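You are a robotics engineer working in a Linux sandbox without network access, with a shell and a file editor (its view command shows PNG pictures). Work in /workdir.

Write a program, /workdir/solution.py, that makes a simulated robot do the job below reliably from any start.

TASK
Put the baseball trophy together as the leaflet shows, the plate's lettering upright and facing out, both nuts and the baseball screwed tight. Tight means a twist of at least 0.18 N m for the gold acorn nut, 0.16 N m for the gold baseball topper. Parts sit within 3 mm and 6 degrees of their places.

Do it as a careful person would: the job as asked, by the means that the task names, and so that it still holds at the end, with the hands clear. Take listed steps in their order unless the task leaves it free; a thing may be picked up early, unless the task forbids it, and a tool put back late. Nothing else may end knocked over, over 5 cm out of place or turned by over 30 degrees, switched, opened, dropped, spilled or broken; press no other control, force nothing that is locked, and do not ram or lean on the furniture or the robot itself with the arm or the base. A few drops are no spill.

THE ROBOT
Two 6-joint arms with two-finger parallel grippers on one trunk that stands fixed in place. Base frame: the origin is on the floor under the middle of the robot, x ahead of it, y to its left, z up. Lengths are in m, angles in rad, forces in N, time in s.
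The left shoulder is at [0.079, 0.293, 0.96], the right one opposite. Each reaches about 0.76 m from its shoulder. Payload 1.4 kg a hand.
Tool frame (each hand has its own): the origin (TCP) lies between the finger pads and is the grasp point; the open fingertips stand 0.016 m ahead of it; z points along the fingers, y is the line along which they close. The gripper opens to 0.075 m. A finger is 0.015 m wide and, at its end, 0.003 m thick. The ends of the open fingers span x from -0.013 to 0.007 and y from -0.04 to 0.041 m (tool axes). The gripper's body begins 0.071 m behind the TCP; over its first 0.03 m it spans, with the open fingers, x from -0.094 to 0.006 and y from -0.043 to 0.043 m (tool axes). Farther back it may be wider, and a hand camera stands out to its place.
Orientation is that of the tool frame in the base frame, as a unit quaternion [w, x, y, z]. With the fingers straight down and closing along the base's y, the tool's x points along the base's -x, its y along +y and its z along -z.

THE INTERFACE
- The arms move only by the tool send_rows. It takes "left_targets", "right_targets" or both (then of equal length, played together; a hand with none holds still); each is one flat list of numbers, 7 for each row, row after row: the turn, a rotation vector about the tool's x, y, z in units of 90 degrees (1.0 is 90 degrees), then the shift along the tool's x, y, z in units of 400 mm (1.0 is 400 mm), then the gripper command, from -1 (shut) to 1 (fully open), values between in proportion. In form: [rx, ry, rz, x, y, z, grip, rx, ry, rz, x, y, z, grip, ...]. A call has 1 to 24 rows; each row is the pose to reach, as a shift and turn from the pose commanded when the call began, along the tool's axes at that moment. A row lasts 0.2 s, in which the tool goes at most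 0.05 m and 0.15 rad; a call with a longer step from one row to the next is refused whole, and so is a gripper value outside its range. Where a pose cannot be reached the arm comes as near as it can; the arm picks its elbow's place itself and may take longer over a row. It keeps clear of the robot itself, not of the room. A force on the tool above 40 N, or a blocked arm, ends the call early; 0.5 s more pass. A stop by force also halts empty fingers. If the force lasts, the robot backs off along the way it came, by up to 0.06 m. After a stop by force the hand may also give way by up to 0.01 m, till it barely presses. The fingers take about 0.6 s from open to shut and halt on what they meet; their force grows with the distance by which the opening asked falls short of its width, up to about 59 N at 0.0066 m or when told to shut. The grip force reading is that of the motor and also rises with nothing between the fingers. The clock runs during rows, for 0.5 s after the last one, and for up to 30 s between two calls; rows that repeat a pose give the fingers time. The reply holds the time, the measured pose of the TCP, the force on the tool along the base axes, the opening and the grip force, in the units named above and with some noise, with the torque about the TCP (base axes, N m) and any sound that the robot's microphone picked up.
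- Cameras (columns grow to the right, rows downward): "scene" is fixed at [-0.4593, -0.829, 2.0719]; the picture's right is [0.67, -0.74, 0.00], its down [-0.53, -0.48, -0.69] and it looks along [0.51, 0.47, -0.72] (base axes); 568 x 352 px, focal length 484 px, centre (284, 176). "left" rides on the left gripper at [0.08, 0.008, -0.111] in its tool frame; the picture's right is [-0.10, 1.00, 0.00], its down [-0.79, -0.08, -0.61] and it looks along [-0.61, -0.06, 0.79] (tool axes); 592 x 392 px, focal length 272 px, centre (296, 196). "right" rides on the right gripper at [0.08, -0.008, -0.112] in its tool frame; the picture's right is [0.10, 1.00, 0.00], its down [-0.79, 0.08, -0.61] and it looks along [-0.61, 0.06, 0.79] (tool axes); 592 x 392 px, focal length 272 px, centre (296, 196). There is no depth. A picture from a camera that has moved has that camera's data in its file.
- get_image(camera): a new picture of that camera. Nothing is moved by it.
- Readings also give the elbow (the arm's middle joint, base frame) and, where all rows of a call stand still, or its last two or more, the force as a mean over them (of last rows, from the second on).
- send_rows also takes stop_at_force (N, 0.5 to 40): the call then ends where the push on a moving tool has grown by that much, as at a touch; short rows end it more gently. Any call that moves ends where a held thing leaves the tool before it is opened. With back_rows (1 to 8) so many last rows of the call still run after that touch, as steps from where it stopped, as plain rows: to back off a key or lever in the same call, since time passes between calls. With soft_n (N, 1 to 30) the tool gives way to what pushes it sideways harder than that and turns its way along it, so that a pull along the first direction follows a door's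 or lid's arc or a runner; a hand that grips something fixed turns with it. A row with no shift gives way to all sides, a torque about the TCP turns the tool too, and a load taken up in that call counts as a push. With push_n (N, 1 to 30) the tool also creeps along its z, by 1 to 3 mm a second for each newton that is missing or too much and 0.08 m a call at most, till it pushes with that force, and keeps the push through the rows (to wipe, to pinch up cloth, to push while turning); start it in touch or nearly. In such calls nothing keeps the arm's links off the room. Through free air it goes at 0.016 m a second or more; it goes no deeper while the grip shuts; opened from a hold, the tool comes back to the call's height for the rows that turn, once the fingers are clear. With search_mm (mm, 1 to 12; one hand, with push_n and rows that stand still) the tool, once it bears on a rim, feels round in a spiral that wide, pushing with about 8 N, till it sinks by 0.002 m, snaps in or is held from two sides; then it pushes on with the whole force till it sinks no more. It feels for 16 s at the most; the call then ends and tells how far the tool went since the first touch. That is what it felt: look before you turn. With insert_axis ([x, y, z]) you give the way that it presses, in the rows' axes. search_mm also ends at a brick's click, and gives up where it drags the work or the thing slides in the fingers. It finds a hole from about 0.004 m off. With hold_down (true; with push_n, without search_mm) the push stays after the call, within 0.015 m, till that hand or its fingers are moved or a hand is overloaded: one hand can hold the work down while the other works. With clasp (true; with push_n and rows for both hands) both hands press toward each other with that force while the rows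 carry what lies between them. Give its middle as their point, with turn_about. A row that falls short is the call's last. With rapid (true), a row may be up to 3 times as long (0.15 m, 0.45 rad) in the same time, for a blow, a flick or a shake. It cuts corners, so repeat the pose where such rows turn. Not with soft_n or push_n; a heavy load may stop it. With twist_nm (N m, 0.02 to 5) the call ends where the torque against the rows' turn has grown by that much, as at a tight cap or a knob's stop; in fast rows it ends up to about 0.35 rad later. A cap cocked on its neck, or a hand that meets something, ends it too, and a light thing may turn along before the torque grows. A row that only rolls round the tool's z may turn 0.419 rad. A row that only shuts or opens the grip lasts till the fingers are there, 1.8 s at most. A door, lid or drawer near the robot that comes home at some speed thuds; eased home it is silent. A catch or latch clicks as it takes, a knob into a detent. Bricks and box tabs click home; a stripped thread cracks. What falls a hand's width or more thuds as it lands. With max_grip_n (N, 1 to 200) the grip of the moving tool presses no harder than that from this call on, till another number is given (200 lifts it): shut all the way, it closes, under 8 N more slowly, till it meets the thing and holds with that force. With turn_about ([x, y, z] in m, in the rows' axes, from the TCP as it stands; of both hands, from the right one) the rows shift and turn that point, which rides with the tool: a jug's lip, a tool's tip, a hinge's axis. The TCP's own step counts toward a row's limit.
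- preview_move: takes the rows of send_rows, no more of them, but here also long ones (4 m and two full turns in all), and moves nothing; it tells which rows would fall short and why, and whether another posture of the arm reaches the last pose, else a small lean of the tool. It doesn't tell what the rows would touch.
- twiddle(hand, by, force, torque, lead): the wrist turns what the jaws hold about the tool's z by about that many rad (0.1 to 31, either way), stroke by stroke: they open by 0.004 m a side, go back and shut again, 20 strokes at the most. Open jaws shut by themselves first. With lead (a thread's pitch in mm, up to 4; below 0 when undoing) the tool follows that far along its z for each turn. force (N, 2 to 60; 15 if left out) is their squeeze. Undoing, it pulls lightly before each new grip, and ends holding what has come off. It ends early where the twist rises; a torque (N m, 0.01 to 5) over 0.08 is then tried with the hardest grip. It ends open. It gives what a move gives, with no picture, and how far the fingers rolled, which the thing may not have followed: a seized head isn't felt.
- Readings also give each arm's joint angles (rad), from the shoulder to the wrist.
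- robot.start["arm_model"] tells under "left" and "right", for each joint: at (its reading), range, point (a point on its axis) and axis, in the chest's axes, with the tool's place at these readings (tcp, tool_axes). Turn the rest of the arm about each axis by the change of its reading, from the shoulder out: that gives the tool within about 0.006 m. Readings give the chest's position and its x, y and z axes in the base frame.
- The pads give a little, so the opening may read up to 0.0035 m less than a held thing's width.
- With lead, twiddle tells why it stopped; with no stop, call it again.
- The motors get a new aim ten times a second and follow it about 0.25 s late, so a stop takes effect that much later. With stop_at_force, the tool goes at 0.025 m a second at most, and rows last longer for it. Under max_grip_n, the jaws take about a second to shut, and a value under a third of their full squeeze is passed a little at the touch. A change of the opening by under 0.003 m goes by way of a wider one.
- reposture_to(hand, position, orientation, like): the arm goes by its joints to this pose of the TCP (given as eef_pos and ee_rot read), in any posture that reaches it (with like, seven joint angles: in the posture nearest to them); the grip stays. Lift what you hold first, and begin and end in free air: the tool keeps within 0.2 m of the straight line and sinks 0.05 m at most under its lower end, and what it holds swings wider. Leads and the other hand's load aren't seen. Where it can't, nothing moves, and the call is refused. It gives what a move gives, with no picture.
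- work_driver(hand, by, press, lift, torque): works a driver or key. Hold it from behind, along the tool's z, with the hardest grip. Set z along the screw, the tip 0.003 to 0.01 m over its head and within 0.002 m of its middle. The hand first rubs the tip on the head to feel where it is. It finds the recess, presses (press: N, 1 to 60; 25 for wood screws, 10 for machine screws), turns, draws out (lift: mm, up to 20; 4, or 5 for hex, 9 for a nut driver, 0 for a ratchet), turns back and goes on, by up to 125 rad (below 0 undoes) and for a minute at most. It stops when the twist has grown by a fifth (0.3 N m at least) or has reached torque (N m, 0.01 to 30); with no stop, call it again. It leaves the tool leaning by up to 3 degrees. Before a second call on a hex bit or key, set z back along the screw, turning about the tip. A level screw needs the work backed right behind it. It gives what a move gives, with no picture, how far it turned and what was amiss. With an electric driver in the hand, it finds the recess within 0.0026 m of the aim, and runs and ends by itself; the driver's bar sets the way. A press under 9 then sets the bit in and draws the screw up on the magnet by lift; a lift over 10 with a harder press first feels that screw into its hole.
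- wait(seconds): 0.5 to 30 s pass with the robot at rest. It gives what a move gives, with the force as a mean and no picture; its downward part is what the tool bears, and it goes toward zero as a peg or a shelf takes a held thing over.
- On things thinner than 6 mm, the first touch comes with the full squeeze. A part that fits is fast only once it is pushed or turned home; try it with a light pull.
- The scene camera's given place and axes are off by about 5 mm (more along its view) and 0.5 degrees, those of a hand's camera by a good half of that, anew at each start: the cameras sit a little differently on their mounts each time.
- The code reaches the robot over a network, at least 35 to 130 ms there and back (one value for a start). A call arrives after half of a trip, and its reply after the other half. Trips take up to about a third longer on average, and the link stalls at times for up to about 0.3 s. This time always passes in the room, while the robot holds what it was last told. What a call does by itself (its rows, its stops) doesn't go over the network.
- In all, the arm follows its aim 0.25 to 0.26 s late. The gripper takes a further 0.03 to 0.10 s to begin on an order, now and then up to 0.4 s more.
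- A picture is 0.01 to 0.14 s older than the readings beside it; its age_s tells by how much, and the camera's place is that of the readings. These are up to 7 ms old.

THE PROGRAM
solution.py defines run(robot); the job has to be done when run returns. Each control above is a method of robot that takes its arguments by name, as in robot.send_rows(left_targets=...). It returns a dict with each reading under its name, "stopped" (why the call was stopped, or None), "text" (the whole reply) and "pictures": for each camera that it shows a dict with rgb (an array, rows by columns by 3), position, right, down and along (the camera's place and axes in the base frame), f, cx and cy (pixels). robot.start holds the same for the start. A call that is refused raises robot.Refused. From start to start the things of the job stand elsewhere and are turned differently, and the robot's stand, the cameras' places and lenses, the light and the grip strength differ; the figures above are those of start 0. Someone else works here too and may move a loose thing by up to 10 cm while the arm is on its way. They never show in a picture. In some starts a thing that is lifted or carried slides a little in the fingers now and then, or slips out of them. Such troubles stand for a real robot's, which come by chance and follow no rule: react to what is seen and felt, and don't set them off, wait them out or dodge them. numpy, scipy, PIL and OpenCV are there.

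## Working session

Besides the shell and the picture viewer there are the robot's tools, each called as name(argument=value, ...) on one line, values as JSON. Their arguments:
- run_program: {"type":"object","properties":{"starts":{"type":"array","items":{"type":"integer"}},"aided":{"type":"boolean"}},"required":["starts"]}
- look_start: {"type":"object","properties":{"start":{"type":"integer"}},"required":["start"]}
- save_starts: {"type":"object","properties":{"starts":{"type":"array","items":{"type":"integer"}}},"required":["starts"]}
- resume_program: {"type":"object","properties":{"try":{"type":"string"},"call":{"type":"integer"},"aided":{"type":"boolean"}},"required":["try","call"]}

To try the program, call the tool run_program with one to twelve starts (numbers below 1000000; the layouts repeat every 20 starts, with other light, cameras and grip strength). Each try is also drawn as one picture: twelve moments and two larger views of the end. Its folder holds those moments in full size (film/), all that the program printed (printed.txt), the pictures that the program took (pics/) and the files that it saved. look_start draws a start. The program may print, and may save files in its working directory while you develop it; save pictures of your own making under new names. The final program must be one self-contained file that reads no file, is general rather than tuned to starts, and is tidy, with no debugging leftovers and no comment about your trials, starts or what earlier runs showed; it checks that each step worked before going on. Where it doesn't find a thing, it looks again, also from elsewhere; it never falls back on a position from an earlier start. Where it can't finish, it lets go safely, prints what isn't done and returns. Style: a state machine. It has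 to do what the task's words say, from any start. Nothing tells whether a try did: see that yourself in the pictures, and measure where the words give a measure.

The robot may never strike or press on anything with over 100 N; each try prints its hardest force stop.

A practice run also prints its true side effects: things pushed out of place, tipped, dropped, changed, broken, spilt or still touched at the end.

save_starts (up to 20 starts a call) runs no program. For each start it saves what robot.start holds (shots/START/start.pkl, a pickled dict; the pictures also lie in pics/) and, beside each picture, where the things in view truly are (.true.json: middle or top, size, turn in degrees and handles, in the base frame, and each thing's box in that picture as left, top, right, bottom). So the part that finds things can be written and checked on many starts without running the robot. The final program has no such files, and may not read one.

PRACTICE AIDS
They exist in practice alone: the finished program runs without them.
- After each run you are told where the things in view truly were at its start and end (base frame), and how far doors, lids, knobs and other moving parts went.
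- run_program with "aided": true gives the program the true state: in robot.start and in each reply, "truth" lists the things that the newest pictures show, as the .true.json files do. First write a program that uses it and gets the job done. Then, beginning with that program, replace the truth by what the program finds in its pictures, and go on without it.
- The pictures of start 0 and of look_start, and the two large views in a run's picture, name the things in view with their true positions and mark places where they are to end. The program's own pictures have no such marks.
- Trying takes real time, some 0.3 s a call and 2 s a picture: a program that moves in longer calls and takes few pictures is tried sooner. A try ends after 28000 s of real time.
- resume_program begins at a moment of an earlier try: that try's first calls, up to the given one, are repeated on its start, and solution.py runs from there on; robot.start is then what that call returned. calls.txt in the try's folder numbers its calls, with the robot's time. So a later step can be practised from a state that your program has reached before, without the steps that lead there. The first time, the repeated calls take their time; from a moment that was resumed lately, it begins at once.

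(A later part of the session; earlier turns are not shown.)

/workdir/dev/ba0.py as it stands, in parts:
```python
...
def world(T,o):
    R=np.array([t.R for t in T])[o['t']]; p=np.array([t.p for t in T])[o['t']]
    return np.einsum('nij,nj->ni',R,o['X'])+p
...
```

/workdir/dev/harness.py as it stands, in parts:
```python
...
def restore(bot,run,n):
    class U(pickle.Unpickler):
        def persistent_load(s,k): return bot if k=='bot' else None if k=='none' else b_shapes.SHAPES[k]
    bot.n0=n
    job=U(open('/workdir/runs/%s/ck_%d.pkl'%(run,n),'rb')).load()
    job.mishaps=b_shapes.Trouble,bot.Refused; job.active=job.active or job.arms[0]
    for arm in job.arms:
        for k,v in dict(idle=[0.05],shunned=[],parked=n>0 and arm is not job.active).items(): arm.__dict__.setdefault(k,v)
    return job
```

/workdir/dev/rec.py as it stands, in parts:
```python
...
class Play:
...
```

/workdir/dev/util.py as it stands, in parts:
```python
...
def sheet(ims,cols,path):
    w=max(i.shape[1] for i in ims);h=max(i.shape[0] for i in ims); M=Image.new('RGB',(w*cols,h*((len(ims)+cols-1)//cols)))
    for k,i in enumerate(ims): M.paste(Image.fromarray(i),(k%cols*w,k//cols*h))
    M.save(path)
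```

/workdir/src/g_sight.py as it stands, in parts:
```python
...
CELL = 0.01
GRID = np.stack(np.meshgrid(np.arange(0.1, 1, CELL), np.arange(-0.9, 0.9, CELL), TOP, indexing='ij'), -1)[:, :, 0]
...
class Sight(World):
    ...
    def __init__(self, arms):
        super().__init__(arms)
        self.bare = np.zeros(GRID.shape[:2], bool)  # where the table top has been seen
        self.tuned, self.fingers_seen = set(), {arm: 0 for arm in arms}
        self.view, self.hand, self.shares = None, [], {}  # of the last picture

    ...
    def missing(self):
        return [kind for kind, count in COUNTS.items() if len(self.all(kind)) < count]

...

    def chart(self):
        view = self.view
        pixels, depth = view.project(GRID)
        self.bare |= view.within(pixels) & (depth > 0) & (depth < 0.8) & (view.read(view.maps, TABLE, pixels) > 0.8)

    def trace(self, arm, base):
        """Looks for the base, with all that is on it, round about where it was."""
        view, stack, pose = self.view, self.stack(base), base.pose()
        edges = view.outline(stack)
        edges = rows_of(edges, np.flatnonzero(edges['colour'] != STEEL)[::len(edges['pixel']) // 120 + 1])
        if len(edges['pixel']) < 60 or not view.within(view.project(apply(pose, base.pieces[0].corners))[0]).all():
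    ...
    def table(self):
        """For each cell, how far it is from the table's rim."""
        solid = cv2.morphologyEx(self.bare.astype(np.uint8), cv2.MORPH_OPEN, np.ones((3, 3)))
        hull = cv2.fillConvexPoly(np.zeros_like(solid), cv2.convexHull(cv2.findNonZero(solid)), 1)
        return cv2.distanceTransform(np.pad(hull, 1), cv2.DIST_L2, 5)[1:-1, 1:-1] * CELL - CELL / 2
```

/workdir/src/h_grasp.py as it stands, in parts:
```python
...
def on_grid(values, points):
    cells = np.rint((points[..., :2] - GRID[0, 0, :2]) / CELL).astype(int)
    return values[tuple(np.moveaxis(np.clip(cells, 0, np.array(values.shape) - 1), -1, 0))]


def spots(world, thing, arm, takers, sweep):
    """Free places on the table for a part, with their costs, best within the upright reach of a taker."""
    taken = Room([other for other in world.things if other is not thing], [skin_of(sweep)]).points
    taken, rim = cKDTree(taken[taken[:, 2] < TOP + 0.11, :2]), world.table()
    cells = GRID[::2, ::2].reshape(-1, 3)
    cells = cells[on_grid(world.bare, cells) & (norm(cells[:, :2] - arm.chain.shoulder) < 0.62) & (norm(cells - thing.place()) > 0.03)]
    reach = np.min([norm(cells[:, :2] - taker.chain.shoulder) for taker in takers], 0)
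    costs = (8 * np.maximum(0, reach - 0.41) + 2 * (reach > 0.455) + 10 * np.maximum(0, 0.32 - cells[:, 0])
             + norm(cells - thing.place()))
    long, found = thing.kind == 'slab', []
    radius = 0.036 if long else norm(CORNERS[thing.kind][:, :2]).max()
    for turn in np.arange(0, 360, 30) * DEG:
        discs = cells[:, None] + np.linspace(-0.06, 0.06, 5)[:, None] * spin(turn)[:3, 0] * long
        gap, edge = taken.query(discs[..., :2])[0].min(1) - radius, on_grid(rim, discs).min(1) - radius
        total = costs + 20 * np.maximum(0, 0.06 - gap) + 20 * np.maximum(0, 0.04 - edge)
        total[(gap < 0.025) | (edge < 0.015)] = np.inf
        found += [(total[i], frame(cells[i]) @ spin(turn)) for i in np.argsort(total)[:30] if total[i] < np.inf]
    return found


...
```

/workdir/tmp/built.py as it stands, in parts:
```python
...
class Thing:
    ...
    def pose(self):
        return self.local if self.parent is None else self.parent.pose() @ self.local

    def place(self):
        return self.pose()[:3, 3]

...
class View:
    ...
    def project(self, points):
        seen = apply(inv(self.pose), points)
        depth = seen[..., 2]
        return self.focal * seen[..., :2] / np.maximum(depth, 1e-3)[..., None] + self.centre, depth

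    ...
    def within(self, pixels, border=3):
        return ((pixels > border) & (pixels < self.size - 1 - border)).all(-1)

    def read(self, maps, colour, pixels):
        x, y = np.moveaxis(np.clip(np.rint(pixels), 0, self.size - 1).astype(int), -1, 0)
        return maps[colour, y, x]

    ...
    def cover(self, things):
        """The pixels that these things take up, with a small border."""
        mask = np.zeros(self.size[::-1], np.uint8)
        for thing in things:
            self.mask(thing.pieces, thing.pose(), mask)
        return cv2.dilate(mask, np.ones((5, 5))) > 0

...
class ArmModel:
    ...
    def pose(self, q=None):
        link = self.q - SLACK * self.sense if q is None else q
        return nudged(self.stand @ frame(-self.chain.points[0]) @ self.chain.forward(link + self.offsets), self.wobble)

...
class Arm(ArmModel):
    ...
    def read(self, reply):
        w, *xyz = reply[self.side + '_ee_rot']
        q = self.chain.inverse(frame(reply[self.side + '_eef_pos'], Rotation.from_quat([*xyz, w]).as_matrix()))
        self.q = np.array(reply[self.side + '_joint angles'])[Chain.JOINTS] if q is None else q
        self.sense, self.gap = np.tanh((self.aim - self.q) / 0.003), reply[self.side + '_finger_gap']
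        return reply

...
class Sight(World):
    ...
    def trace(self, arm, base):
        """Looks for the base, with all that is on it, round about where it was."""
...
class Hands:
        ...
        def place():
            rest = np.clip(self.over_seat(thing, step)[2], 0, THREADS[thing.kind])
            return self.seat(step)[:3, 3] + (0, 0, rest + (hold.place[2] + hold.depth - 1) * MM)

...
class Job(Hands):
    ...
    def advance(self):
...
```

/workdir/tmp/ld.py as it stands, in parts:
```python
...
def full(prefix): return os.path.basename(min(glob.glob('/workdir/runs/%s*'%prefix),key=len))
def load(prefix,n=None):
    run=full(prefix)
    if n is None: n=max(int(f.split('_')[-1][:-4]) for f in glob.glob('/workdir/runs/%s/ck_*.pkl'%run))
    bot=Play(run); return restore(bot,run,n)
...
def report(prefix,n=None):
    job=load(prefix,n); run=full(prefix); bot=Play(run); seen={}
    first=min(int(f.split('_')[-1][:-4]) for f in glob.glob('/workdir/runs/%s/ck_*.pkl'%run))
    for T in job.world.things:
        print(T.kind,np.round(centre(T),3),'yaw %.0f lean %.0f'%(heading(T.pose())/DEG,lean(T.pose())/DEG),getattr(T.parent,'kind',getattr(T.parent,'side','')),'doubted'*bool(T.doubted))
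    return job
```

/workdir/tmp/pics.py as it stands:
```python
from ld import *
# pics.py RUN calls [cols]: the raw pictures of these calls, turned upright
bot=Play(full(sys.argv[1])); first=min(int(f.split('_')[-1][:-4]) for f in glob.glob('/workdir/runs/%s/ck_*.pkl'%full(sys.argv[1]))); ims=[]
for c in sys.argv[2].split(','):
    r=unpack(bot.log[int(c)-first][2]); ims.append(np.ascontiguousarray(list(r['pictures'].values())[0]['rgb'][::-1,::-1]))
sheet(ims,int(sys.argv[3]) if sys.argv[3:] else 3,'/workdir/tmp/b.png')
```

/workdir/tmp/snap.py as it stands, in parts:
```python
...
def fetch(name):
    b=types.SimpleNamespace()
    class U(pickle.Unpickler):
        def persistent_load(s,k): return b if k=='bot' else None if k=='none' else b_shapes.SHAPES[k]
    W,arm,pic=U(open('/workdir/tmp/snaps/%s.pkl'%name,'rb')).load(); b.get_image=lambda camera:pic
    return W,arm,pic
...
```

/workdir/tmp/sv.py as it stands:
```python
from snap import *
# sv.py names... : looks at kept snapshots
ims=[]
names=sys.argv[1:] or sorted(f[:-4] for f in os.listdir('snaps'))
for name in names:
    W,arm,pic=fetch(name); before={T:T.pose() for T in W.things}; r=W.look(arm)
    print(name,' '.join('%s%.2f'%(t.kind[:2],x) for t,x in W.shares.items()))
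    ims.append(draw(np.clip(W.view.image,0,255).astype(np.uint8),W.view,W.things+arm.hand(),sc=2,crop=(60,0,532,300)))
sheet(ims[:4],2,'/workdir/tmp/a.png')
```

```bash
cd /workdir; sed -n 270,325p runs/030_start22/trace.txt | cut -c1-170; cat dev/util.py
```

```text
272 settle r err [-1.   1.5 -0.1] [-0.3  0.2  0.2] trim [-2 -1  2 -2 -7  2] F [ 0. -0.  2.]
273 follow r err [-0.3 -1.7  1.6] [-0.3  0.  -0.2] trim [-2 -1  2 -2 -7  2] F [-0.  1.  2.]
274 grip gap 4.8 54.5
275 follow r err [ -2.5  -2.6 -10.4] [-0.3  0.6 -0.2] trim [-2 -1  2 -2 -7  2] F [-3. -0. -4.]
276 look r sl0.58 | held [ 0.3  0.1 28.2] [  0.9   0.4 133.6]
== 276 ferry
277 follow r err [-2.  -0.8 -2.5] [-0.5  0.4  0.3] trim [0 0 0 0 0 0] F [ 4.  1. -4.]
278 look r ba0.33 ri0.96 sl0.56 co0.97 nu0.92 | held [ 0.1  0.4 28.5] [ -0.2   0.7 149.9]
279 follow r err [-3.5 -0.8 -4.5] [-0.1  0.9  0.2] trim [0 0 0 0 0 0] F [ 0.  0. -1.]
280 follow r err [-0.8  0.4  2.4] [ 0.3 -0.3  0.1] trim [ 0 -9 -2  2  1  3] F [ 1. -1.  3.]
281 grip gap 29.7 0.1
282 follow r err [-0.2  0.4 -0.4] [ 0.   0.1 -0. ] trim [0 0 0 0 0 0] F [-1. -1. -2.]
283 look r ba0.47 ri0.95 sl0.70 co0.98 nu0.98 
== 283 choose
== 283 fetch slab left [ 0.34 -0.26] tilt 40 ferry [0.34 0.52]
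284 follow r err [-0.2  0.1 -1. ] [-0.3  0.5 -0.5] trim [0 0 0 0 0 0] F [-0.  1. -2.]
286 follow l err [-8.3 -3.8  1.2] [ 0.1  0.1 -0.2] trim [0 0 0 0 0 0] F [ 0. -2.  2.]
287 look l sl0.84 nu0.73 
288 follow l err [-7.8 -3.2  1. ] [-0.  -0.2 -0.1] trim [0 0 0 0 0 0] F [ 0. -1.  0.]
289 look l sl0.65 nu0.81 
292 settle l err [0.9 0.2 3.2] [-0.1 -0.1 -0.2] trim [  2   7 -18  13  -1   3] F [-0. -0.  3.]
293 follow l err [-2.9  0.9  1.1] [0.3 0.2 0.2] trim [  2   7 -18  13  -1   3] F [-2.  5.  2.]
294 grip gap 5.0 53.7
295 follow l err [-1.6 -3.  -1.8] [ 0.1 -0.3  0.6] trim [  2   7 -18  13  -1   3] F [ 1. -2. -1.]
296 look l sl0.00 nu0.81 | held [12.9 -0.  26.8] [ -0.4   0.2 150.3]
Trouble: the slab is not where it should be
== 296 recover
   over slab [ -12.9 -263.8  -93.2] lean 0.4
297 grip gap 30.3 0.0
== 297 search
298 look l nu0.82 
299 follow l err [-0.6 -1.2  0.8] [-0.5 -0.2  0.2] trim [0 0 0 0 0 0] F [ 1. -2.  2.]
300 look l ba0.97 bl0.75 ri0.91 co0.88 co0.91 
301 follow l err [-1.8  0.5  1.6] [-0.5 -0.2 -0.4] trim [0 0 0 0 0 0] F [ 2. -2.  3.]
302 look l co1.00 
303 follow l err [-0.8  0.9 -1.9] [-0.1  0.3 -0. ] trim [0 0 0 0 0 0] F [-3.  1. -3.]
304 look l ba0.98 bl0.85 to0.92 co0.95 co0.93 ri0.90 nu1.00 
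305 follow l err [-2.7  3.2  1.7] [ 0.8 -0.3  0.2] trim [0 0 0 0 0 0] F [ 3. -1.  1.]
306 look l ba0.99 bl0.97 to1.00 co0.93 ri0.96 nu1.00 
307 follow l err [-0.8 -0.4  1.1] [ 0.   0.2 -0.2] trim [0 0 0 0 0 0] F [ 2. -0.  2.]
308 look l to0.90 
309 follow l err [ 0.3  0.  -2.2] [-0.2  0.3 -0. ] trim [0 0 0 0 0 0] F [-1. -1. -2.]
310 follow r err [1.2 0.8 0.9] [-0.1 -0.  -0.1] trim [0 0 0 0 0 0] F [2. 1. 1.]
311 look r ba0.93 bl0.97 pl0.90 to0.91 co0.90 co0.92 ri0.88 nu0.97 
312 follow r err [-0.8  1.3  3.3] [ 0.1 -0.1  0.4] trim [0 0 0 0 0 0] F [3. 2. 2.]
313 look r  
314 follow r err [-0.8  0.5 -2.3] [-0.1  0.4  0.2] trim [0 0 0 0 0 0] F [-2. -2. -2.]
315 look r ba0.82 bl0.96 ri0.90 to0.94 co0.93 co0.93 nu0.93 ri0.90 nu0.97 
316 follow r err [-0.1 -0.3  0.3] [-0.7 -0.2  0.2] trim [0 0 0 0 0 0] F [3. 0. 2.]
317 look r ba0.65 ri0.89 co0.93 nu0.97 
318 follow r err [-1.5 -0.5  4.7] [-0.1 -0.1  0.2] trim [0 0 0 0 0 0] F [2. 1. 2.]
319 look r  
Trouble: the slab is nowhere to be seen
== 319 recover
320 grip gap 49.8 0.0
== 320 search
import sys; sys.path[:0]=['/workdir/src','/workdir/dev']
import pickle, numpy as np, cv2
from PIL import Image
np.set_printoptions(linewidth=220,suppress=True,precision=2)
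KIND={'marble trophy base':'base','gold foot ring':'ring','red column':'column','marble top slab':'slab','gold acorn nut':'nut','gold baseball topper':'topper','slotted block':'block','lettered plate':'plate'}
def draw(rgb,view,things=None,sc=2,crop=None):
    im=cv2.resize(rgb,None,fx=sc,fy=sc,interpolation=cv2.INTER_CUBIC)
    def dot(u,c):
        x,y=int((u[0]+.5)*sc),int((u[1]+.5)*sc)
        if 0<=x<im.shape[1] and 0<=y<im.shape[0]: im[y:y+1+(sc>3),x:x+1+(sc>3)]=c
    for u in view.outline(things or view.things)['pixel']: dot(u,(0,255,255))
    if hasattr(view,'edges'):
        for u in view.edges['found']: dot(u,(255,0,255))
    if crop: im=im[crop[1]*sc:crop[3]*sc,crop[0]*sc:crop[2]*sc]
    return np.ascontiguousarray(im[::-1,::-1])
def sheet(ims,cols,path):
    w=max(i.shape[1] for i in ims);h=max(i.shape[0] for i in ims); M=Image.new('RGB',(w*cols,h*((len(ims)+cols-1)//cols)))
    for k,i in enumerate(ims): M.paste(Image.fromarray(i),(k%cols*w,k//cols*h))
    M.save(path)
```

```bash
cd /workdir/tmp; python pics.py 030_start22 287,289,296,298,311,315; python - <<'E'
from ld import *
bot=Play('030_start22')
for k in (294,295,296): 
    n,a,r=bot.log[k]; print(k,n,r['left_finger_gap'],r['left_gripper_force'],r.get('stopped'),r['text'][-300:] if k==295 else '')
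    print([ (t['name'],t['centre']) for t in r.get('truth',[])])
E
```

```text
294 send_rows 0.005 53.7 None 
[('lettered plate', [0.307, 0.004, 0.766]), ('gold foot ring', [0.351, 0.062, 0.752]), ('red column', [0.35, 0.062, 0.802]), ('gold foot ring', [0.343, -0.061, 0.752]), ('red column', [0.342, -0.061, 0.802]), ('marble top slab', [0.332, -0.259, 0.733]), ('gold acorn nut', [0.41, 0.305, 0.74]), ('gold acorn nut', [0.375, -0.147, 0.74]), ('gold baseball topper', [0.418, 0.418, 0.763]), ('marble trophy base', [0.337, 0.001, 0.796]), ('slotted block', [0.39, 0.18, 0.726])]
295 send_rows 0.0 42.0 None 9
right_gripper_force: 0.0
right_joint angles: [-0.817, 0.117, 0.0, 1.607, 1.292, 1.602, 0.019]
right_elbow: [0.0947, -0.3378, 1.2237]
left joints allow a turn about the tool's z of: [2.443, -1.745]
chest position: [0.0, 0.0002, 0.9599]
chest axes: [[1.0, 0.0, 0.0], [0.0, 1.0, 0.0], [0.0, 0.0, 1.0]]
[('lettered plate', [0.307, 0.004, 0.766]), ('gold foot ring', [0.351, 0.062, 0.752]), ('red column', [0.35, 0.062, 0.802]), ('gold foot ring', [0.343, -0.061, 0.752]), ('red column', [0.342, -0.061, 0.802]), ('marble top slab', [0.328, -0.253, 0.733]), ('gold acorn nut', [0.41, 0.305, 0.74]), ('gold acorn nut', [0.375, -0.147, 0.74]), ('gold baseball topper', [0.418, 0.418, 0.763]), ('marble trophy base', [0.337, 0.001, 0.796]), ('slotted block', [0.39, 0.18, 0.726])]Traceback (most recent call last):
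  File "<stdin>", line 4, in <module>
KeyError: 'left_finger_gap'
```

View /workdir/tmp/b.png

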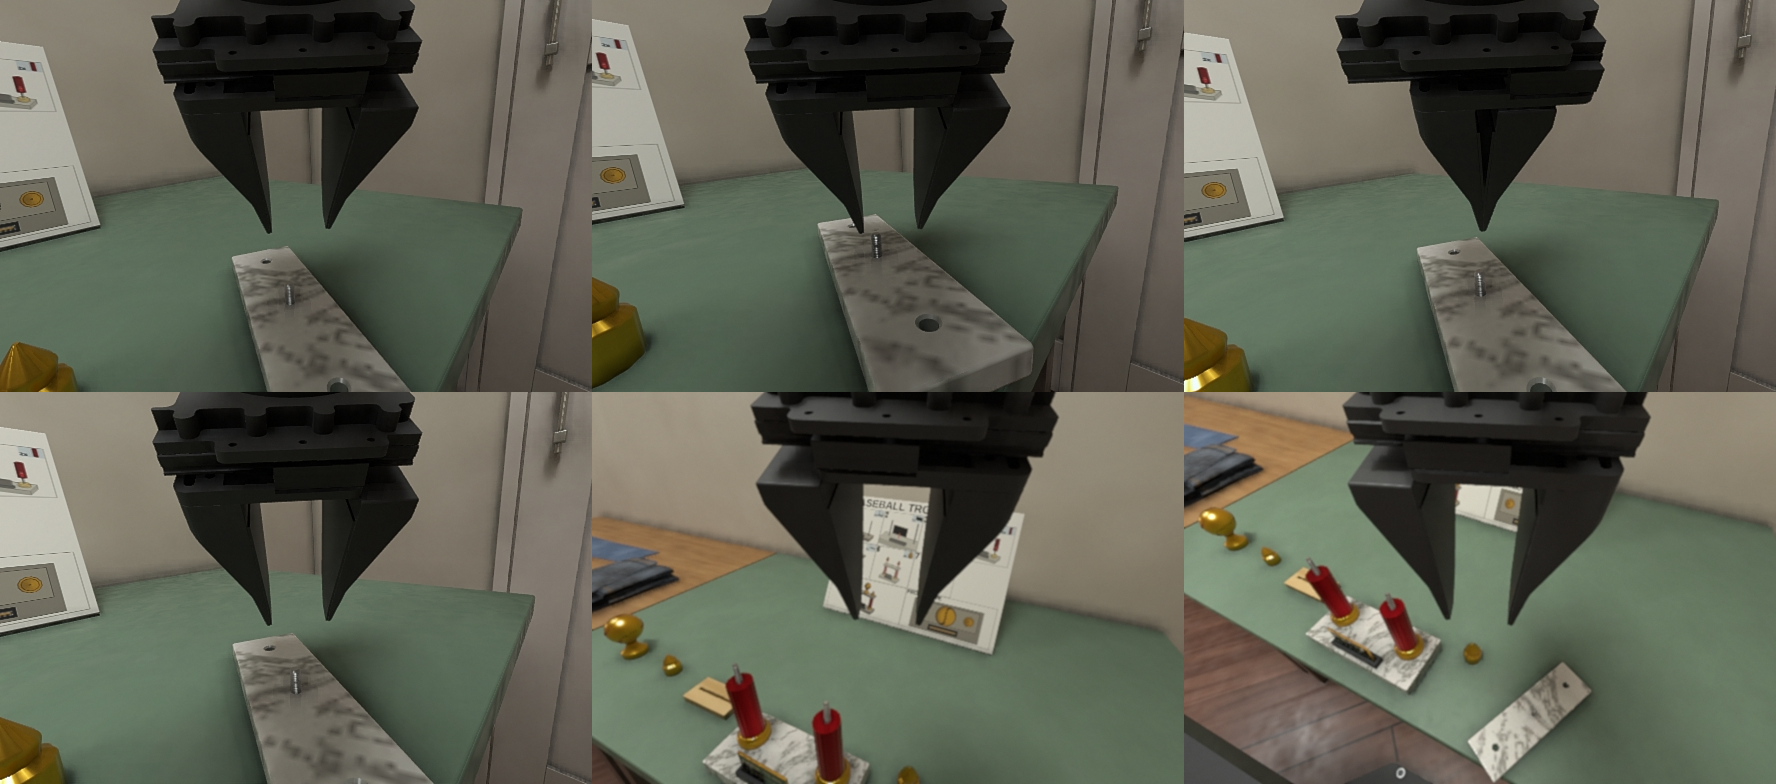

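```bash
cd /workdir/tmp; cat t23.py; ls ../shots | head -30; python - <<'E'
import json,glob
f=sorted(glob.glob('/workdir/shots/0/pics/*.true.json'))
print(f); d=json.load(open(f[-1])); print(json.dumps(d)[:1500])
E
ls ../runs | tail -30 | tr '\n' ' '; du -sh ../runs; df -h /workdir | tail -1
```

```text
from ld import *
import contextlib
# survey replays with the present code
for run in sys.argv[1:]:
    run=os.path.basename(glob.glob('/workdir/runs/%s*'%run)[0]); bot=Play(run); job=Job(bot); t0=time.time()
    try: job.advance()
    except End as e: print(e)
    seen={}
    for e in bot.log[:bot.k+1]:
        for t in e[2].get('truth',[]): seen[(t['name'],tuple(t['centre']))]=t
    bot.truth=list(seen.values())
    print(run,job.state.__name__,'missing',job.world.missing(),'%ds'%(time.time()-t0),*['%s%.0f'%(T.kind[:2],1000*norm(centre(T)[:2]-(truth_of(bot,T.kind,centre(T)) or {'centre':[0,0]})['centre'][:2])) for T in job.world.things])
0
1
10
11
12
13
14
15
16
17
18
19
2
3
4
5
6
7
8
9
['/workdir/shots/0/pics/000_left.true.json', '/workdir/shots/0/pics/000_right.true.json', '/workdir/shots/0/pics/000_scene.true.json']
{"time_s": 0.0, "things": [{"name": "lettered plate", "centre": [0.498, 0.198, 0.744], "size": [0.07, 0.003, 0.04], "yaw": -96.0, "tilt": 0, "foot_top_z": [0.724, 0.764], "box": [248, 144, 260, 159]}, {"name": "gold foot ring", "centre": [0.58, 0.159, 0.728], "size": [0.042, 0.042, 0.016], "yaw": 45.0, "tilt": 0, "foot_top_z": [0.72, 0.736], "box": [271, 145, 281, 155]}, {"name": "red column", "centre": [0.378, 0.017, 0.762], "size": [0.03, 0.03, 0.085], "yaw": 5.0, "tilt": 0, "foot_top_z": [0.72, 0.805], "box": [262, 178, 266, 199]}, {"name": "gold foot ring", "centre": [0.64, -0.207, 0.728], "size": [0.042, 0.042, 0.016], "yaw": 26.0, "tilt": 0, "foot_top_z":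 [0.72, 0.736], "box": [352, 182, 364, 192]}, {"name": "red column", "centre": [0.399, -0.412, 0.762], "size": [0.03, 0.03, 0.085], "yaw": 90.0, "tilt": 0, "foot_top_z": [0.72, 0.805], "box": [361, 239, 373, 262]}, {"name": "marble top slab", "centre": [0.487, -0.272, 0.733], "size": [0.17, 0.052, 0.026], "yaw": -62.0, "tilt": 0, "foot_top_z": [0.72, 0.746], "box": [322, 209, 371, 231]}, {"name": "gold acorn nut", "centre": [0.55, 0.285, 0.74], "size": [0.027, 0.027, 0.04], "yaw": -123.0, "tilt": 0, "foot_top_z": [0.72, 0.76], "box": [245, 134, 252, 143]}, {"name": "gold acorn nut", "centre": [0.376, -0.19, 0.74], "size": [0.027, 0.027, 0.04], "yaw": -166.0, "tilt": 0, "foot_top_z": [0.72, 0.76], "box": [306, 219, 313, 230]}, {"name": "gold baseball topper", "centre": [0.665, 0.188, 0.763], "size": [0.054, 0.054, 0.087]
015_start16 016_start16 017_start16 018_start16 019_start16 020_start16 021_start16 022_start16 023_start16 024_start16 025_start16 026_start16 027_start16 028_start0 028_start16 028_start4 028_start5 029_start9 030_start11 030_start12 030_start13 030_start15 030_start18 030_start19 030_start21 030_start22 030_start23 030_start7 030_start8 030_start9 1.7G	../runs
/dev/vda        252G  3.1G   79G   4% /
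```

```bash
cd /workdir; python - <<'E'
import re
def sub(path,old,new,count=1):
    s=open(path).read(); assert old in s,(path,old); open(path,'w').write(s.replace(old,new,count))
g='src/g_sight.py'
sub(g,"""        self.bare = np.zeros(GRID.shape[:2], bool)  # where the table top has been seen
""","""        self.votes = np.zeros(GRID.shape[:2])  # above zero where the table top has been seen
        self.unseen = np.ones(GRID.shape[:2])  # where a missing thing may be
""")
sub(g,"""    def chart(self):
        view = self.view
        pixels, depth = view.project(GRID)
        self.bare |= view.within(pixels) & (depth > 0) & (depth < 0.8) & (view.read(view.maps, TABLE, pixels) > 0.8)
""","""    def chart(self):
        \"\"\"Notes where the last picture shows the bare table; from low down, its edge would pass for the top.\"\"\"
        view = self.view
        pixels, depth = view.project(GRID)
        hidden = view.read(view.cover(self.things + self.hand)[None], 0, pixels)
        shown, bare = view.within(pixels) & (depth > 0) & (depth < 0.8) & ~hidden, view.read(view.maps, TABLE, pixels) > 0.8
        self.unseen[shown] *= np.where(bare, 0.01, 0.8)[shown]
        if view.pose[2, 3] > TOP + 0.2:
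            self.votes[shown] += np.where(bare, 1, -1.5)[shown]
""")
sub(g,"cv2.morphologyEx(self.bare.astype(np.uint8), cv2.MORPH_OPEN, np.ones((3, 3)))","cv2.morphologyEx((self.votes > 0).astype(np.uint8), cv2.MORPH_OPEN, np.ones((3, 3)))")
sub('src/h_grasp.py',"on_grid(world.bare, cells) & ","(on_grid(world.votes, cells) > 0) & ")
sub('src/h_grasp.py',"""20 * np.maximum(0, 0.04 - edge)
        total[(gap < 0.025) | (edge < 0.015)] = np.inf""","""20 * np.maximum(0, 0.05 - edge)
        total[(gap < 0.025) | (edge < 0.02)] = np.inf""")
E
cat > tmp/t24.py <<'E'
from ld import *
# charts after a replayed survey; true things in white
ims=[]
for run in sys.argv[1:]:
    run=full(run); bot=Play(run); job=Job(bot)
    try: job.advance()
    except End as e: print(e)
    W=job.world; im=np.zeros(W.votes.shape+(3,),np.uint8); im[W.table()>0]=(0,0,120); im[W.votes>0]+=np.array((0,160,0),np.uint8); im[W.votes<0]+=np.array((90,0,0),np.uint8)
    im[(np.rint((np.array([0.3,0.5])-0.1)/CELL)).astype(int),::4]=255
    for T in W.things:
        c=np.rint((T.place()[:2]-GRID[0,0,:2])/CELL).astype(int); im[c[0],c[1]]=(255,255,0)
    t=W.table()>0; print(run,'missing',W.missing(),'front',[round(0.1+CELL*np.flatnonzero(t[:,j]).min(),2) if t[:,j].any() else None for j in range(40,150,20)],'y',np.round(-0.9+CELL*np.flatnonzero(t.any(0))[[0,-1]],2))
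    ims.append(cv2.resize(im[::-1,::-1],None,fx=3,fy=3,interpolation=cv2.INTER_NEAREST))
sheet(ims,3,'/workdir/tmp/a.png')
E
cd tmp; python t24.py 030_start{7,8,9,11,12,13,15,18,19,21,22,23}
```

```text
030_start7 missing ['ring'] front [np.float64(0.3), np.float64(0.31), np.float64(0.32), np.float64(0.33), np.float64(0.34), np.float64(0.36)] y [-0.7   0.52]
030_start8 missing [] front [np.float64(0.31), np.float64(0.31), np.float64(0.32), np.float64(0.33), np.float64(0.34), np.float64(0.35)] y [-0.69  0.52]
030_start9 missing ['nut'] front [np.float64(0.3), np.float64(0.31), np.float64(0.32), np.float64(0.33), np.float64(0.35), np.float64(0.36)] y [-0.64  0.59]
030_start11 missing [] front [np.float64(0.28), np.float64(0.29), np.float64(0.3), np.float64(0.32), np.float64(0.33), None] y [-0.81  0.41]
030_start12 missing [] front [np.float64(0.24), np.float64(0.25), np.float64(0.26), np.float64(0.27), np.float64(0.28), None] y [-0.77  0.45]
030_start13 missing [] front [np.float64(0.31), np.float64(0.32), np.float64(0.32), np.float64(0.33), np.float64(0.34), np.float64(0.36)] y [-0.7   0.52]
030_start15 missing [] front [np.float64(0.23), np.float64(0.24), np.float64(0.26), np.float64(0.27), np.float64(0.29), None] y [-0.78  0.45]
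030_start18 missing [] front [np.float64(0.28), np.float64(0.29), np.float64(0.29), np.float64(0.3), np.float64(0.31), None] y [-0.73  0.48]
030_start19 missing [] front [np.float64(0.27), np.float64(0.29), np.float64(0.3), np.float64(0.31), np.float64(0.32), None] y [-0.74  0.48]
030_start21 missing [] front [np.float64(0.34), np.float64(0.35), np.float64(0.36), np.float64(0.37), np.float64(0.38), np.float64(0.39)] y [-0.67  0.55]
030_start22 missing [] front [np.float64(0.24), np.float64(0.25), np.float64(0.26), np.float64(0.27), np.float64(0.28), np.float64(0.29)] y [-0.64  0.58]
030_start23 missing [] front [np.float64(0.31), np.float64(0.32), np.float64(0.33), np.float64(0.34), np.float64(0.35), np.float64(0.37)] y [-0.69  0.52]
```

View /workdir/tmp/a.png

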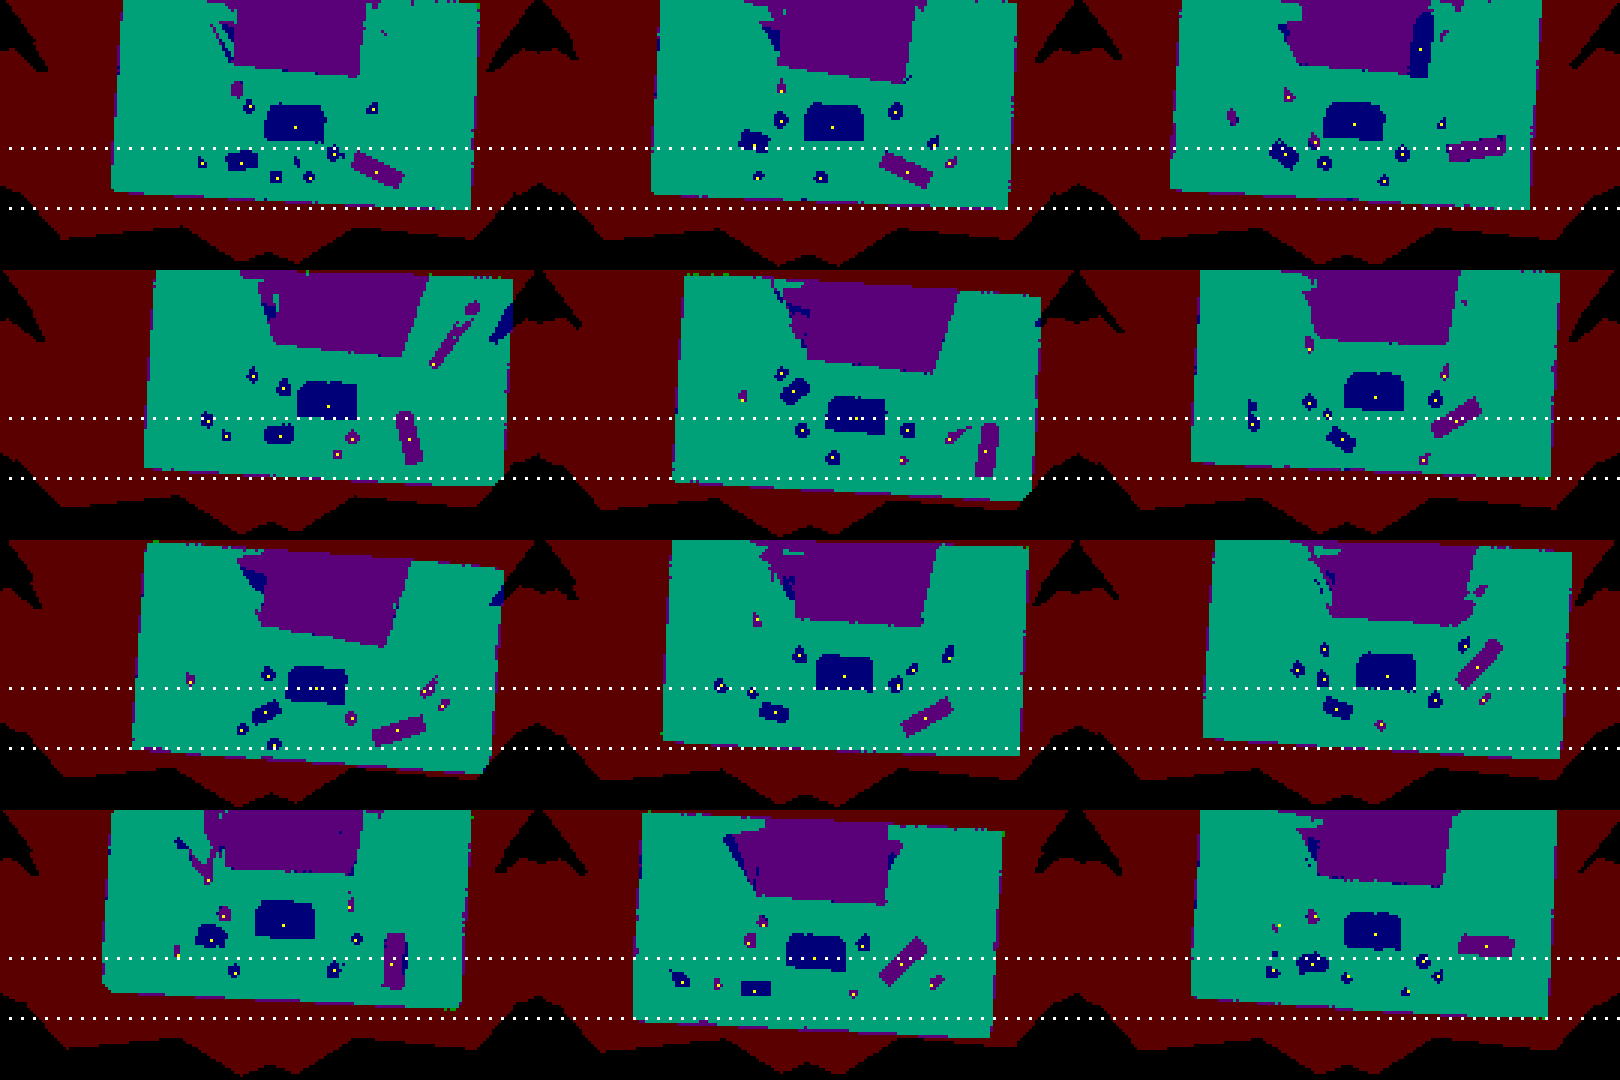

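```bash
cd /workdir/tmp; python t23.py 030_start9; python - <<'E'
from ld import *
report('030_start9',int(open('/workdir/runs/030_start9/trace.txt').read().split('== ')[2].split()[0]))
E
head -60 ../runs/030_start9/trace.txt | grep -v follow | cut -c1-140
```

```text
030_start9 choose missing ['nut'] 6s ba3 sl383 bl4 pl4 co2 ri2 nu2 to2 co3 ri3
base [ 0.58 -0.02  0.8 ] yaw -93 lean 0  
slab [ 0.83 -0.24  0.73] yaw -7 lean 0  doubted
block [0.48 0.21 0.73] yaw -125 lean 0  
plate [0.48 0.21 0.74] yaw -125 lean 0 block 
column [ 0.39 -0.12  0.76] yaw -0 lean 0  
ring [ 0.48 -0.18  0.73] yaw -0 lean 0  
nut [ 0.58 -0.31  0.74] yaw -0 lean 0  
topper [0.45 0.08 0.76] yaw -0 lean 0  
column [0.67 0.2  0.76] yaw -0 lean 0  
ring [0.52 0.11 0.73] yaw -0 lean 0  
== 0 survey
3 look r ba0.77 sl0.79 bl0.68 pl0.00 co0.98 ri0.97 nu0.97 to0.85 
5 look r ba0.76 sl0.30 ri1.00 nu0.97 to0.84 co1.00 ri1.00 
7 look r ba0.89 bl0.79 co1.00 ri0.96 nu0.96 
9 look r ba0.80 co1.00 ri0.96 nu0.94 
11 look r ba0.45 sl0.59 nu0.97 
14 look l ba0.89 bl1.00 co1.00 ri1.00 nu0.67 to0.94 co1.00 ri0.91 
16 look l ba0.81 sl0.00 pl0.86 ri1.00 nu0.97 to0.75 co1.00 ri1.00 
18 look l ba0.95 bl1.00 co1.00 to0.98 co0.95 ri0.92 
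20 look l ba0.90 sl0.00 bl0.83 to0.98 ri1.00 
22 look l pl0.67 co1.00 
== 22 choose
== 22 search
23 look l pl0.78 co1.00 
25 look l ba0.89 bl1.00 co1.00 ri1.00 nu0.70 to0.98 co1.00 ri0.90 sl1.00 
27 look l ba0.79 pl0.91 ri1.00 nu0.94 to0.80 co1.00 ri1.00 
29 look l ba0.91 sl0.98 bl1.00 co1.00 to0.98 co1.00 ri0.92 
31 look l ba0.91 bl0.76 to0.96 ri1.00 
33 look l pl0.77 co1.00 nu1.00 
== 33 choose
== 33 relocate
== 33 fetch ring right [ 0.48 -0.18] tilt 0 ferry [ 0.38 -0.48]
36 look r ba0.41 co1.00 ri0.98 nu0.94 to0.83 ri1.00 nu1.00 
38 look r ba0.40 co1.00 ri0.95 nu0.97 to0.84 ri0.86 
39 settle r err [0.3 0.8 0. ] [-0.3 -0.2  0.2] trim [0 0 0 0 0 0] F [1. 0. 2.]
41 grip gap 40.0 55.9
43 look r ba0.34 co0.99 ri0.90 nu0.98 to0.78 ri0.88 | held [-1.   0.1 17.3] [-0.1  0.4  0.1]
== 43 ferry
45 look r sl0.92 ri0.86 nu1.00 | held [-1.   0.1 17.3] [ -0.6   0.5 -60.5]
48 grip gap 65.8 0.0
50 look r sl0.85 ri0.94 nu1.00 
== 50 choose
== 50 relocate
== 50 fetch column right [ 0.39 -0.12] tilt 0 ferry [0.36 0.  ]
```

```bash
cd /workdir; grep -v "follow\|over " runs/030_start21/trace.txt | cut -c1-150 | awk '/== .* fetch base/{p=1} p' | head -90; ls tmp/snaps
```

```text
== 40 fetch base right [ 0.61 -0.06] tilt 42 haul [ 0.42 -0.18]
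43 look r ba0.46 bl1.00 to0.75 co0.81 
45 look r ba0.00 bl0.88 to0.95 co0.86 
Trouble: the base is not where it should be
== 45 recover
46 grip gap 51.8 0.1
== 47 search
48 look r ba0.46 bl0.89 to0.91 nu0.91 co0.82 
== 48 choose
== 48 relocate
== 48 fetch base right [ 0.61 -0.06] tilt 30 haul [ 0.42 -0.18]
50 look r ba0.53 bl0.94 to0.96 co0.75 
52 look r ba0.45 bl0.89 to0.90 co0.80 
55 settle r err [1.2 0.7 5.3] [ 0.3 -0.7  0.4] trim [ -1   4 -16   9   1   1] F [ 2. -0.  1.]
57 grip gap 20.1 52.1
Trouble: the fingers missed the base
== 57 recover
58 grip gap 40.4 0.0
== 59 search
60 look r ba0.49 bl0.94 to0.96 co0.80 
== 60 choose
== 60 relocate
== 60 fetch base right [ 0.61 -0.06] tilt 46 haul [ 0.42 -0.18]
62 look r ba0.00 bl0.91 to0.79 ri0.96 co0.85 
Trouble: the base is not where it should be
== 62 recover
63 grip gap 52.4 0.1
== 64 search
65 look r ba0.58 bl0.90 to0.85 nu0.91 ri0.96 co0.84 
== 65 choose
== 65 relocate
== 65 fetch base right [ 0.61 -0.06] tilt 18 haul [ 0.42 -0.18]
67 look r ba0.67 bl1.00 to1.00 co1.00 
69 look r ba0.61 co0.83 
70 settle r err [-0.5 -0.  -1.4] [0.  0.2 0.1] trim [0 0 0 0 0 0] F [2. 0. 0.]
  ! 72 send_rows stopped in row 1 (right hand): the force on the tool passed its limit at 40 N (the readings are from after the stop); the commanded p
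  ! 73 reposture_to None {'stops so far': '1, the hardest at 40 N'}
Trouble: the right arm was held up
== 73 recover
  ! 74 send_rows None {'stops so far': '1, the hardest at 40 N'}
74 grip gap 36.0 0.0
  ! 75 send_rows None {'stops so far': '1, the hardest at 40 N'}
== 75 search
76 look r ba0.64 bl0.97 to0.94 co1.00 
== 76 choose
== 76 relocate
== 76 fetch base right [ 0.61 -0.06] tilt 46 haul [ 0.42 -0.18]
  ! 77 send_rows None {'stops so far': '1, the hardest at 40 N'}
78 look r ba0.51 bl0.94 to0.78 ri0.95 co0.85 
  ! 79 send_rows None {'stops so far': '1, the hardest at 40 N'}
80 look r ba0.00 bl0.86 to0.82 co0.88 
Trouble: the base is not where it should be
== 80 recover
  ! 81 send_rows None {'stops so far': '1, the hardest at 40 N'}
81 grip gap 51.8 0.0
  ! 82 send_rows None {'stops so far': '1, the hardest at 40 N'}
== 82 search
83 look r ba0.55 bl0.94 to0.79 nu0.91 ri0.90 co0.85 
== 83 choose
== 83 relocate
== 83 fetch base right [ 0.61 -0.06] tilt 35 haul [ 0.42 -0.18]
  ! 84 send_rows None {'stops so far': '1, the hardest at 40 N'}
85 look r ba0.57 bl1.00 to0.95 co0.79 
  ! 86 send_rows None {'stops so far': '1, the hardest at 40 N'}
87 look r ba0.45 bl0.92 to0.93 co0.85 
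  ! 88 send_rows None {'stops so far': '1, the hardest at 40 N'}
88 settle r err [-0.6  0.3  0.2] [-0. -0. -0.] trim [0 0 0 0 0 0] F [ 1. -0.  1.]
  ! 89 send_rows None {'stops so far': '1, the hardest at 40 N'}
  ! 90 send_rows None {'stops so far': '1, the hardest at 40 N'}
90 grip gap 21.9 53.0
Trouble: the fingers missed the base
== 90 recover
  ! 91 send_rows None {'stops so far': '1, the hardest at 40 N'}
91 grip gap 41.7 0.1
  ! 92 send_rows None {'stops so far': '1, the hardest at 40 N'}
== 92 search
93 look r ba0.46 bl0.91 to0.93 co0.87 
== 93 choose
== 93 relocate
== 93 fetch base right [ 0.61 -0.06] tilt 30 haul [ 0.42 -0.18]
  ! 94 send_rows None {'stops so far': '1, the hardest at 40 N'}
95 look r ba0.56 bl0.93 to0.96 co0.78 
  ! 96 send_rows None {'stops so far': '1, the hardest at 40 N'}
97 look r ba0.49 bl0.93 to0.94 co0.84 
  ! 98 send_rows None {'stops so far': '1, the hardest at 40 N'}
  ! 99 send_rows None {'stops so far': '1, the hardest at 40 N'}
  ! 100 send_rows None {'stops so far': '1, the hardest at 40 N'}
100 settle r err [-1.1 -0.3 -1.2] [ 0.1  0.2 -0. ] trim [ 0 -2 -3  3  2  1] F [2. 0. 2.]
  ! 101 send_rows None {'stops so far': '1, the hardest at 40 N'}
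  ! 102 send_rows None {'stops so far': '1, the hardest at 40 N'}
028_start16_432.pkl
028_start4_292.pkl
028_start4_294.pkl
028_start5_123.pkl
028_start5_139.pkl
028_start5_244.pkl
028_start5_259.pkl
028_start5_261.pkl
030_start21_43.pkl
030_start21_45.pkl
030_start21_52.pkl
030_start21_62.pkl
```

```bash
cd /workdir/tmp; cat > fixsnap.py <<'E'
def upgrade(W):
    import numpy as np
    if not hasattr(W,'votes'):
        W.votes=np.where(W.bare,1.,-1.); W.unseen=np.ones(W.votes.shape)
E
sed -i 's/    job.mishaps=b_shapes.Trouble/    upgrade(job.world)\n    job.mishaps=b_shapes.Trouble/' ../dev/harness.py; cat fixsnap.py >> ../dev/harness.py; rm fixsnap.py
sed -i "s/b.get_image=lambda camera:pic/b.get_image=lambda camera:pic; upgrade(W)/" snap.py
python snap.py 030_start21 67,69,87; python sv.py 030_start21_45 030_start21_52 030_start21_69 030_start21_87
python - <<'E'
from ld import *
bot=Play('030_start21')
for k in (40,52,56,57,58,69,71,72,74,87,89,90,91):
    n,a,r=bot.log[k]
    print(k,n,[ (t['centre'],t['yaw'],t['tilt']) for t in r.get('truth',[]) if 'base' in t['name'] and 'marble' in t['name']], r.get('right_force'), r.get('right_eef_pos'))
E
```

```text
030_start21_45 ba0.00 bl0.88 to0.95 co0.86
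030_start21_52 ba0.45 bl0.89 to0.90 co0.80
030_start21_69 ba0.61 co0.83
030_start21_87 ba0.45 bl0.92 to0.93 co0.85
40 get_image [] None None
52 get_image [([0.61, -0.056, 0.796], -93.0, 0)] None None
56 send_rows [([0.61, -0.056, 0.796], -93.0, 0)] [-5.2, -3.6, 1.8] [0.5742, -0.051, 0.7631]
57 send_rows [([0.606, -0.056, 0.798], -93.0, 3)] [-2.7, -0.7, 1.5] [0.5743, -0.0504, 0.7643]
58 send_rows [([0.61, -0.056, 0.796], -93.0, 0)] [-1.1, -1.3, 0.1] [0.5753, -0.0502, 0.7646]
69 get_image [([0.61, -0.056, 0.796], -93.0, 0)] None None
71 send_rows [([0.61, -0.056, 0.796], -93.0, 0)] [0.0, -0.8, 1.3] [0.5753, -0.0472, 0.7661]
72 send_rows [([0.602, -0.056, 0.799], -93.0, 6)] [2.2, 1.3, -0.2] [0.5744, -0.0478, 0.7676]
74 send_rows [([0.61, -0.056, 0.796], -93.0, 0)] [-0.4, 1.2, 0.3] [0.5746, -0.0483, 0.7676]
87 get_image [([0.61, -0.056, 0.796], -93.0, 0)] None None
89 send_rows [([0.61, -0.056, 0.796], -93.0, 0)] [-0.1, 0.4, 1.9] [0.5737, -0.0511, 0.7632]
90 send_rows [([0.61, -0.056, 0.796], -93.0, 0)] [1.6, -0.2, 2.5] [0.5746, -0.0512, 0.7635]
91 send_rows [([0.61, -0.056, 0.796], -93.0, 0)] [1.4, -0.1, 1.6] [0.5739, -0.0514, 0.7619]
```

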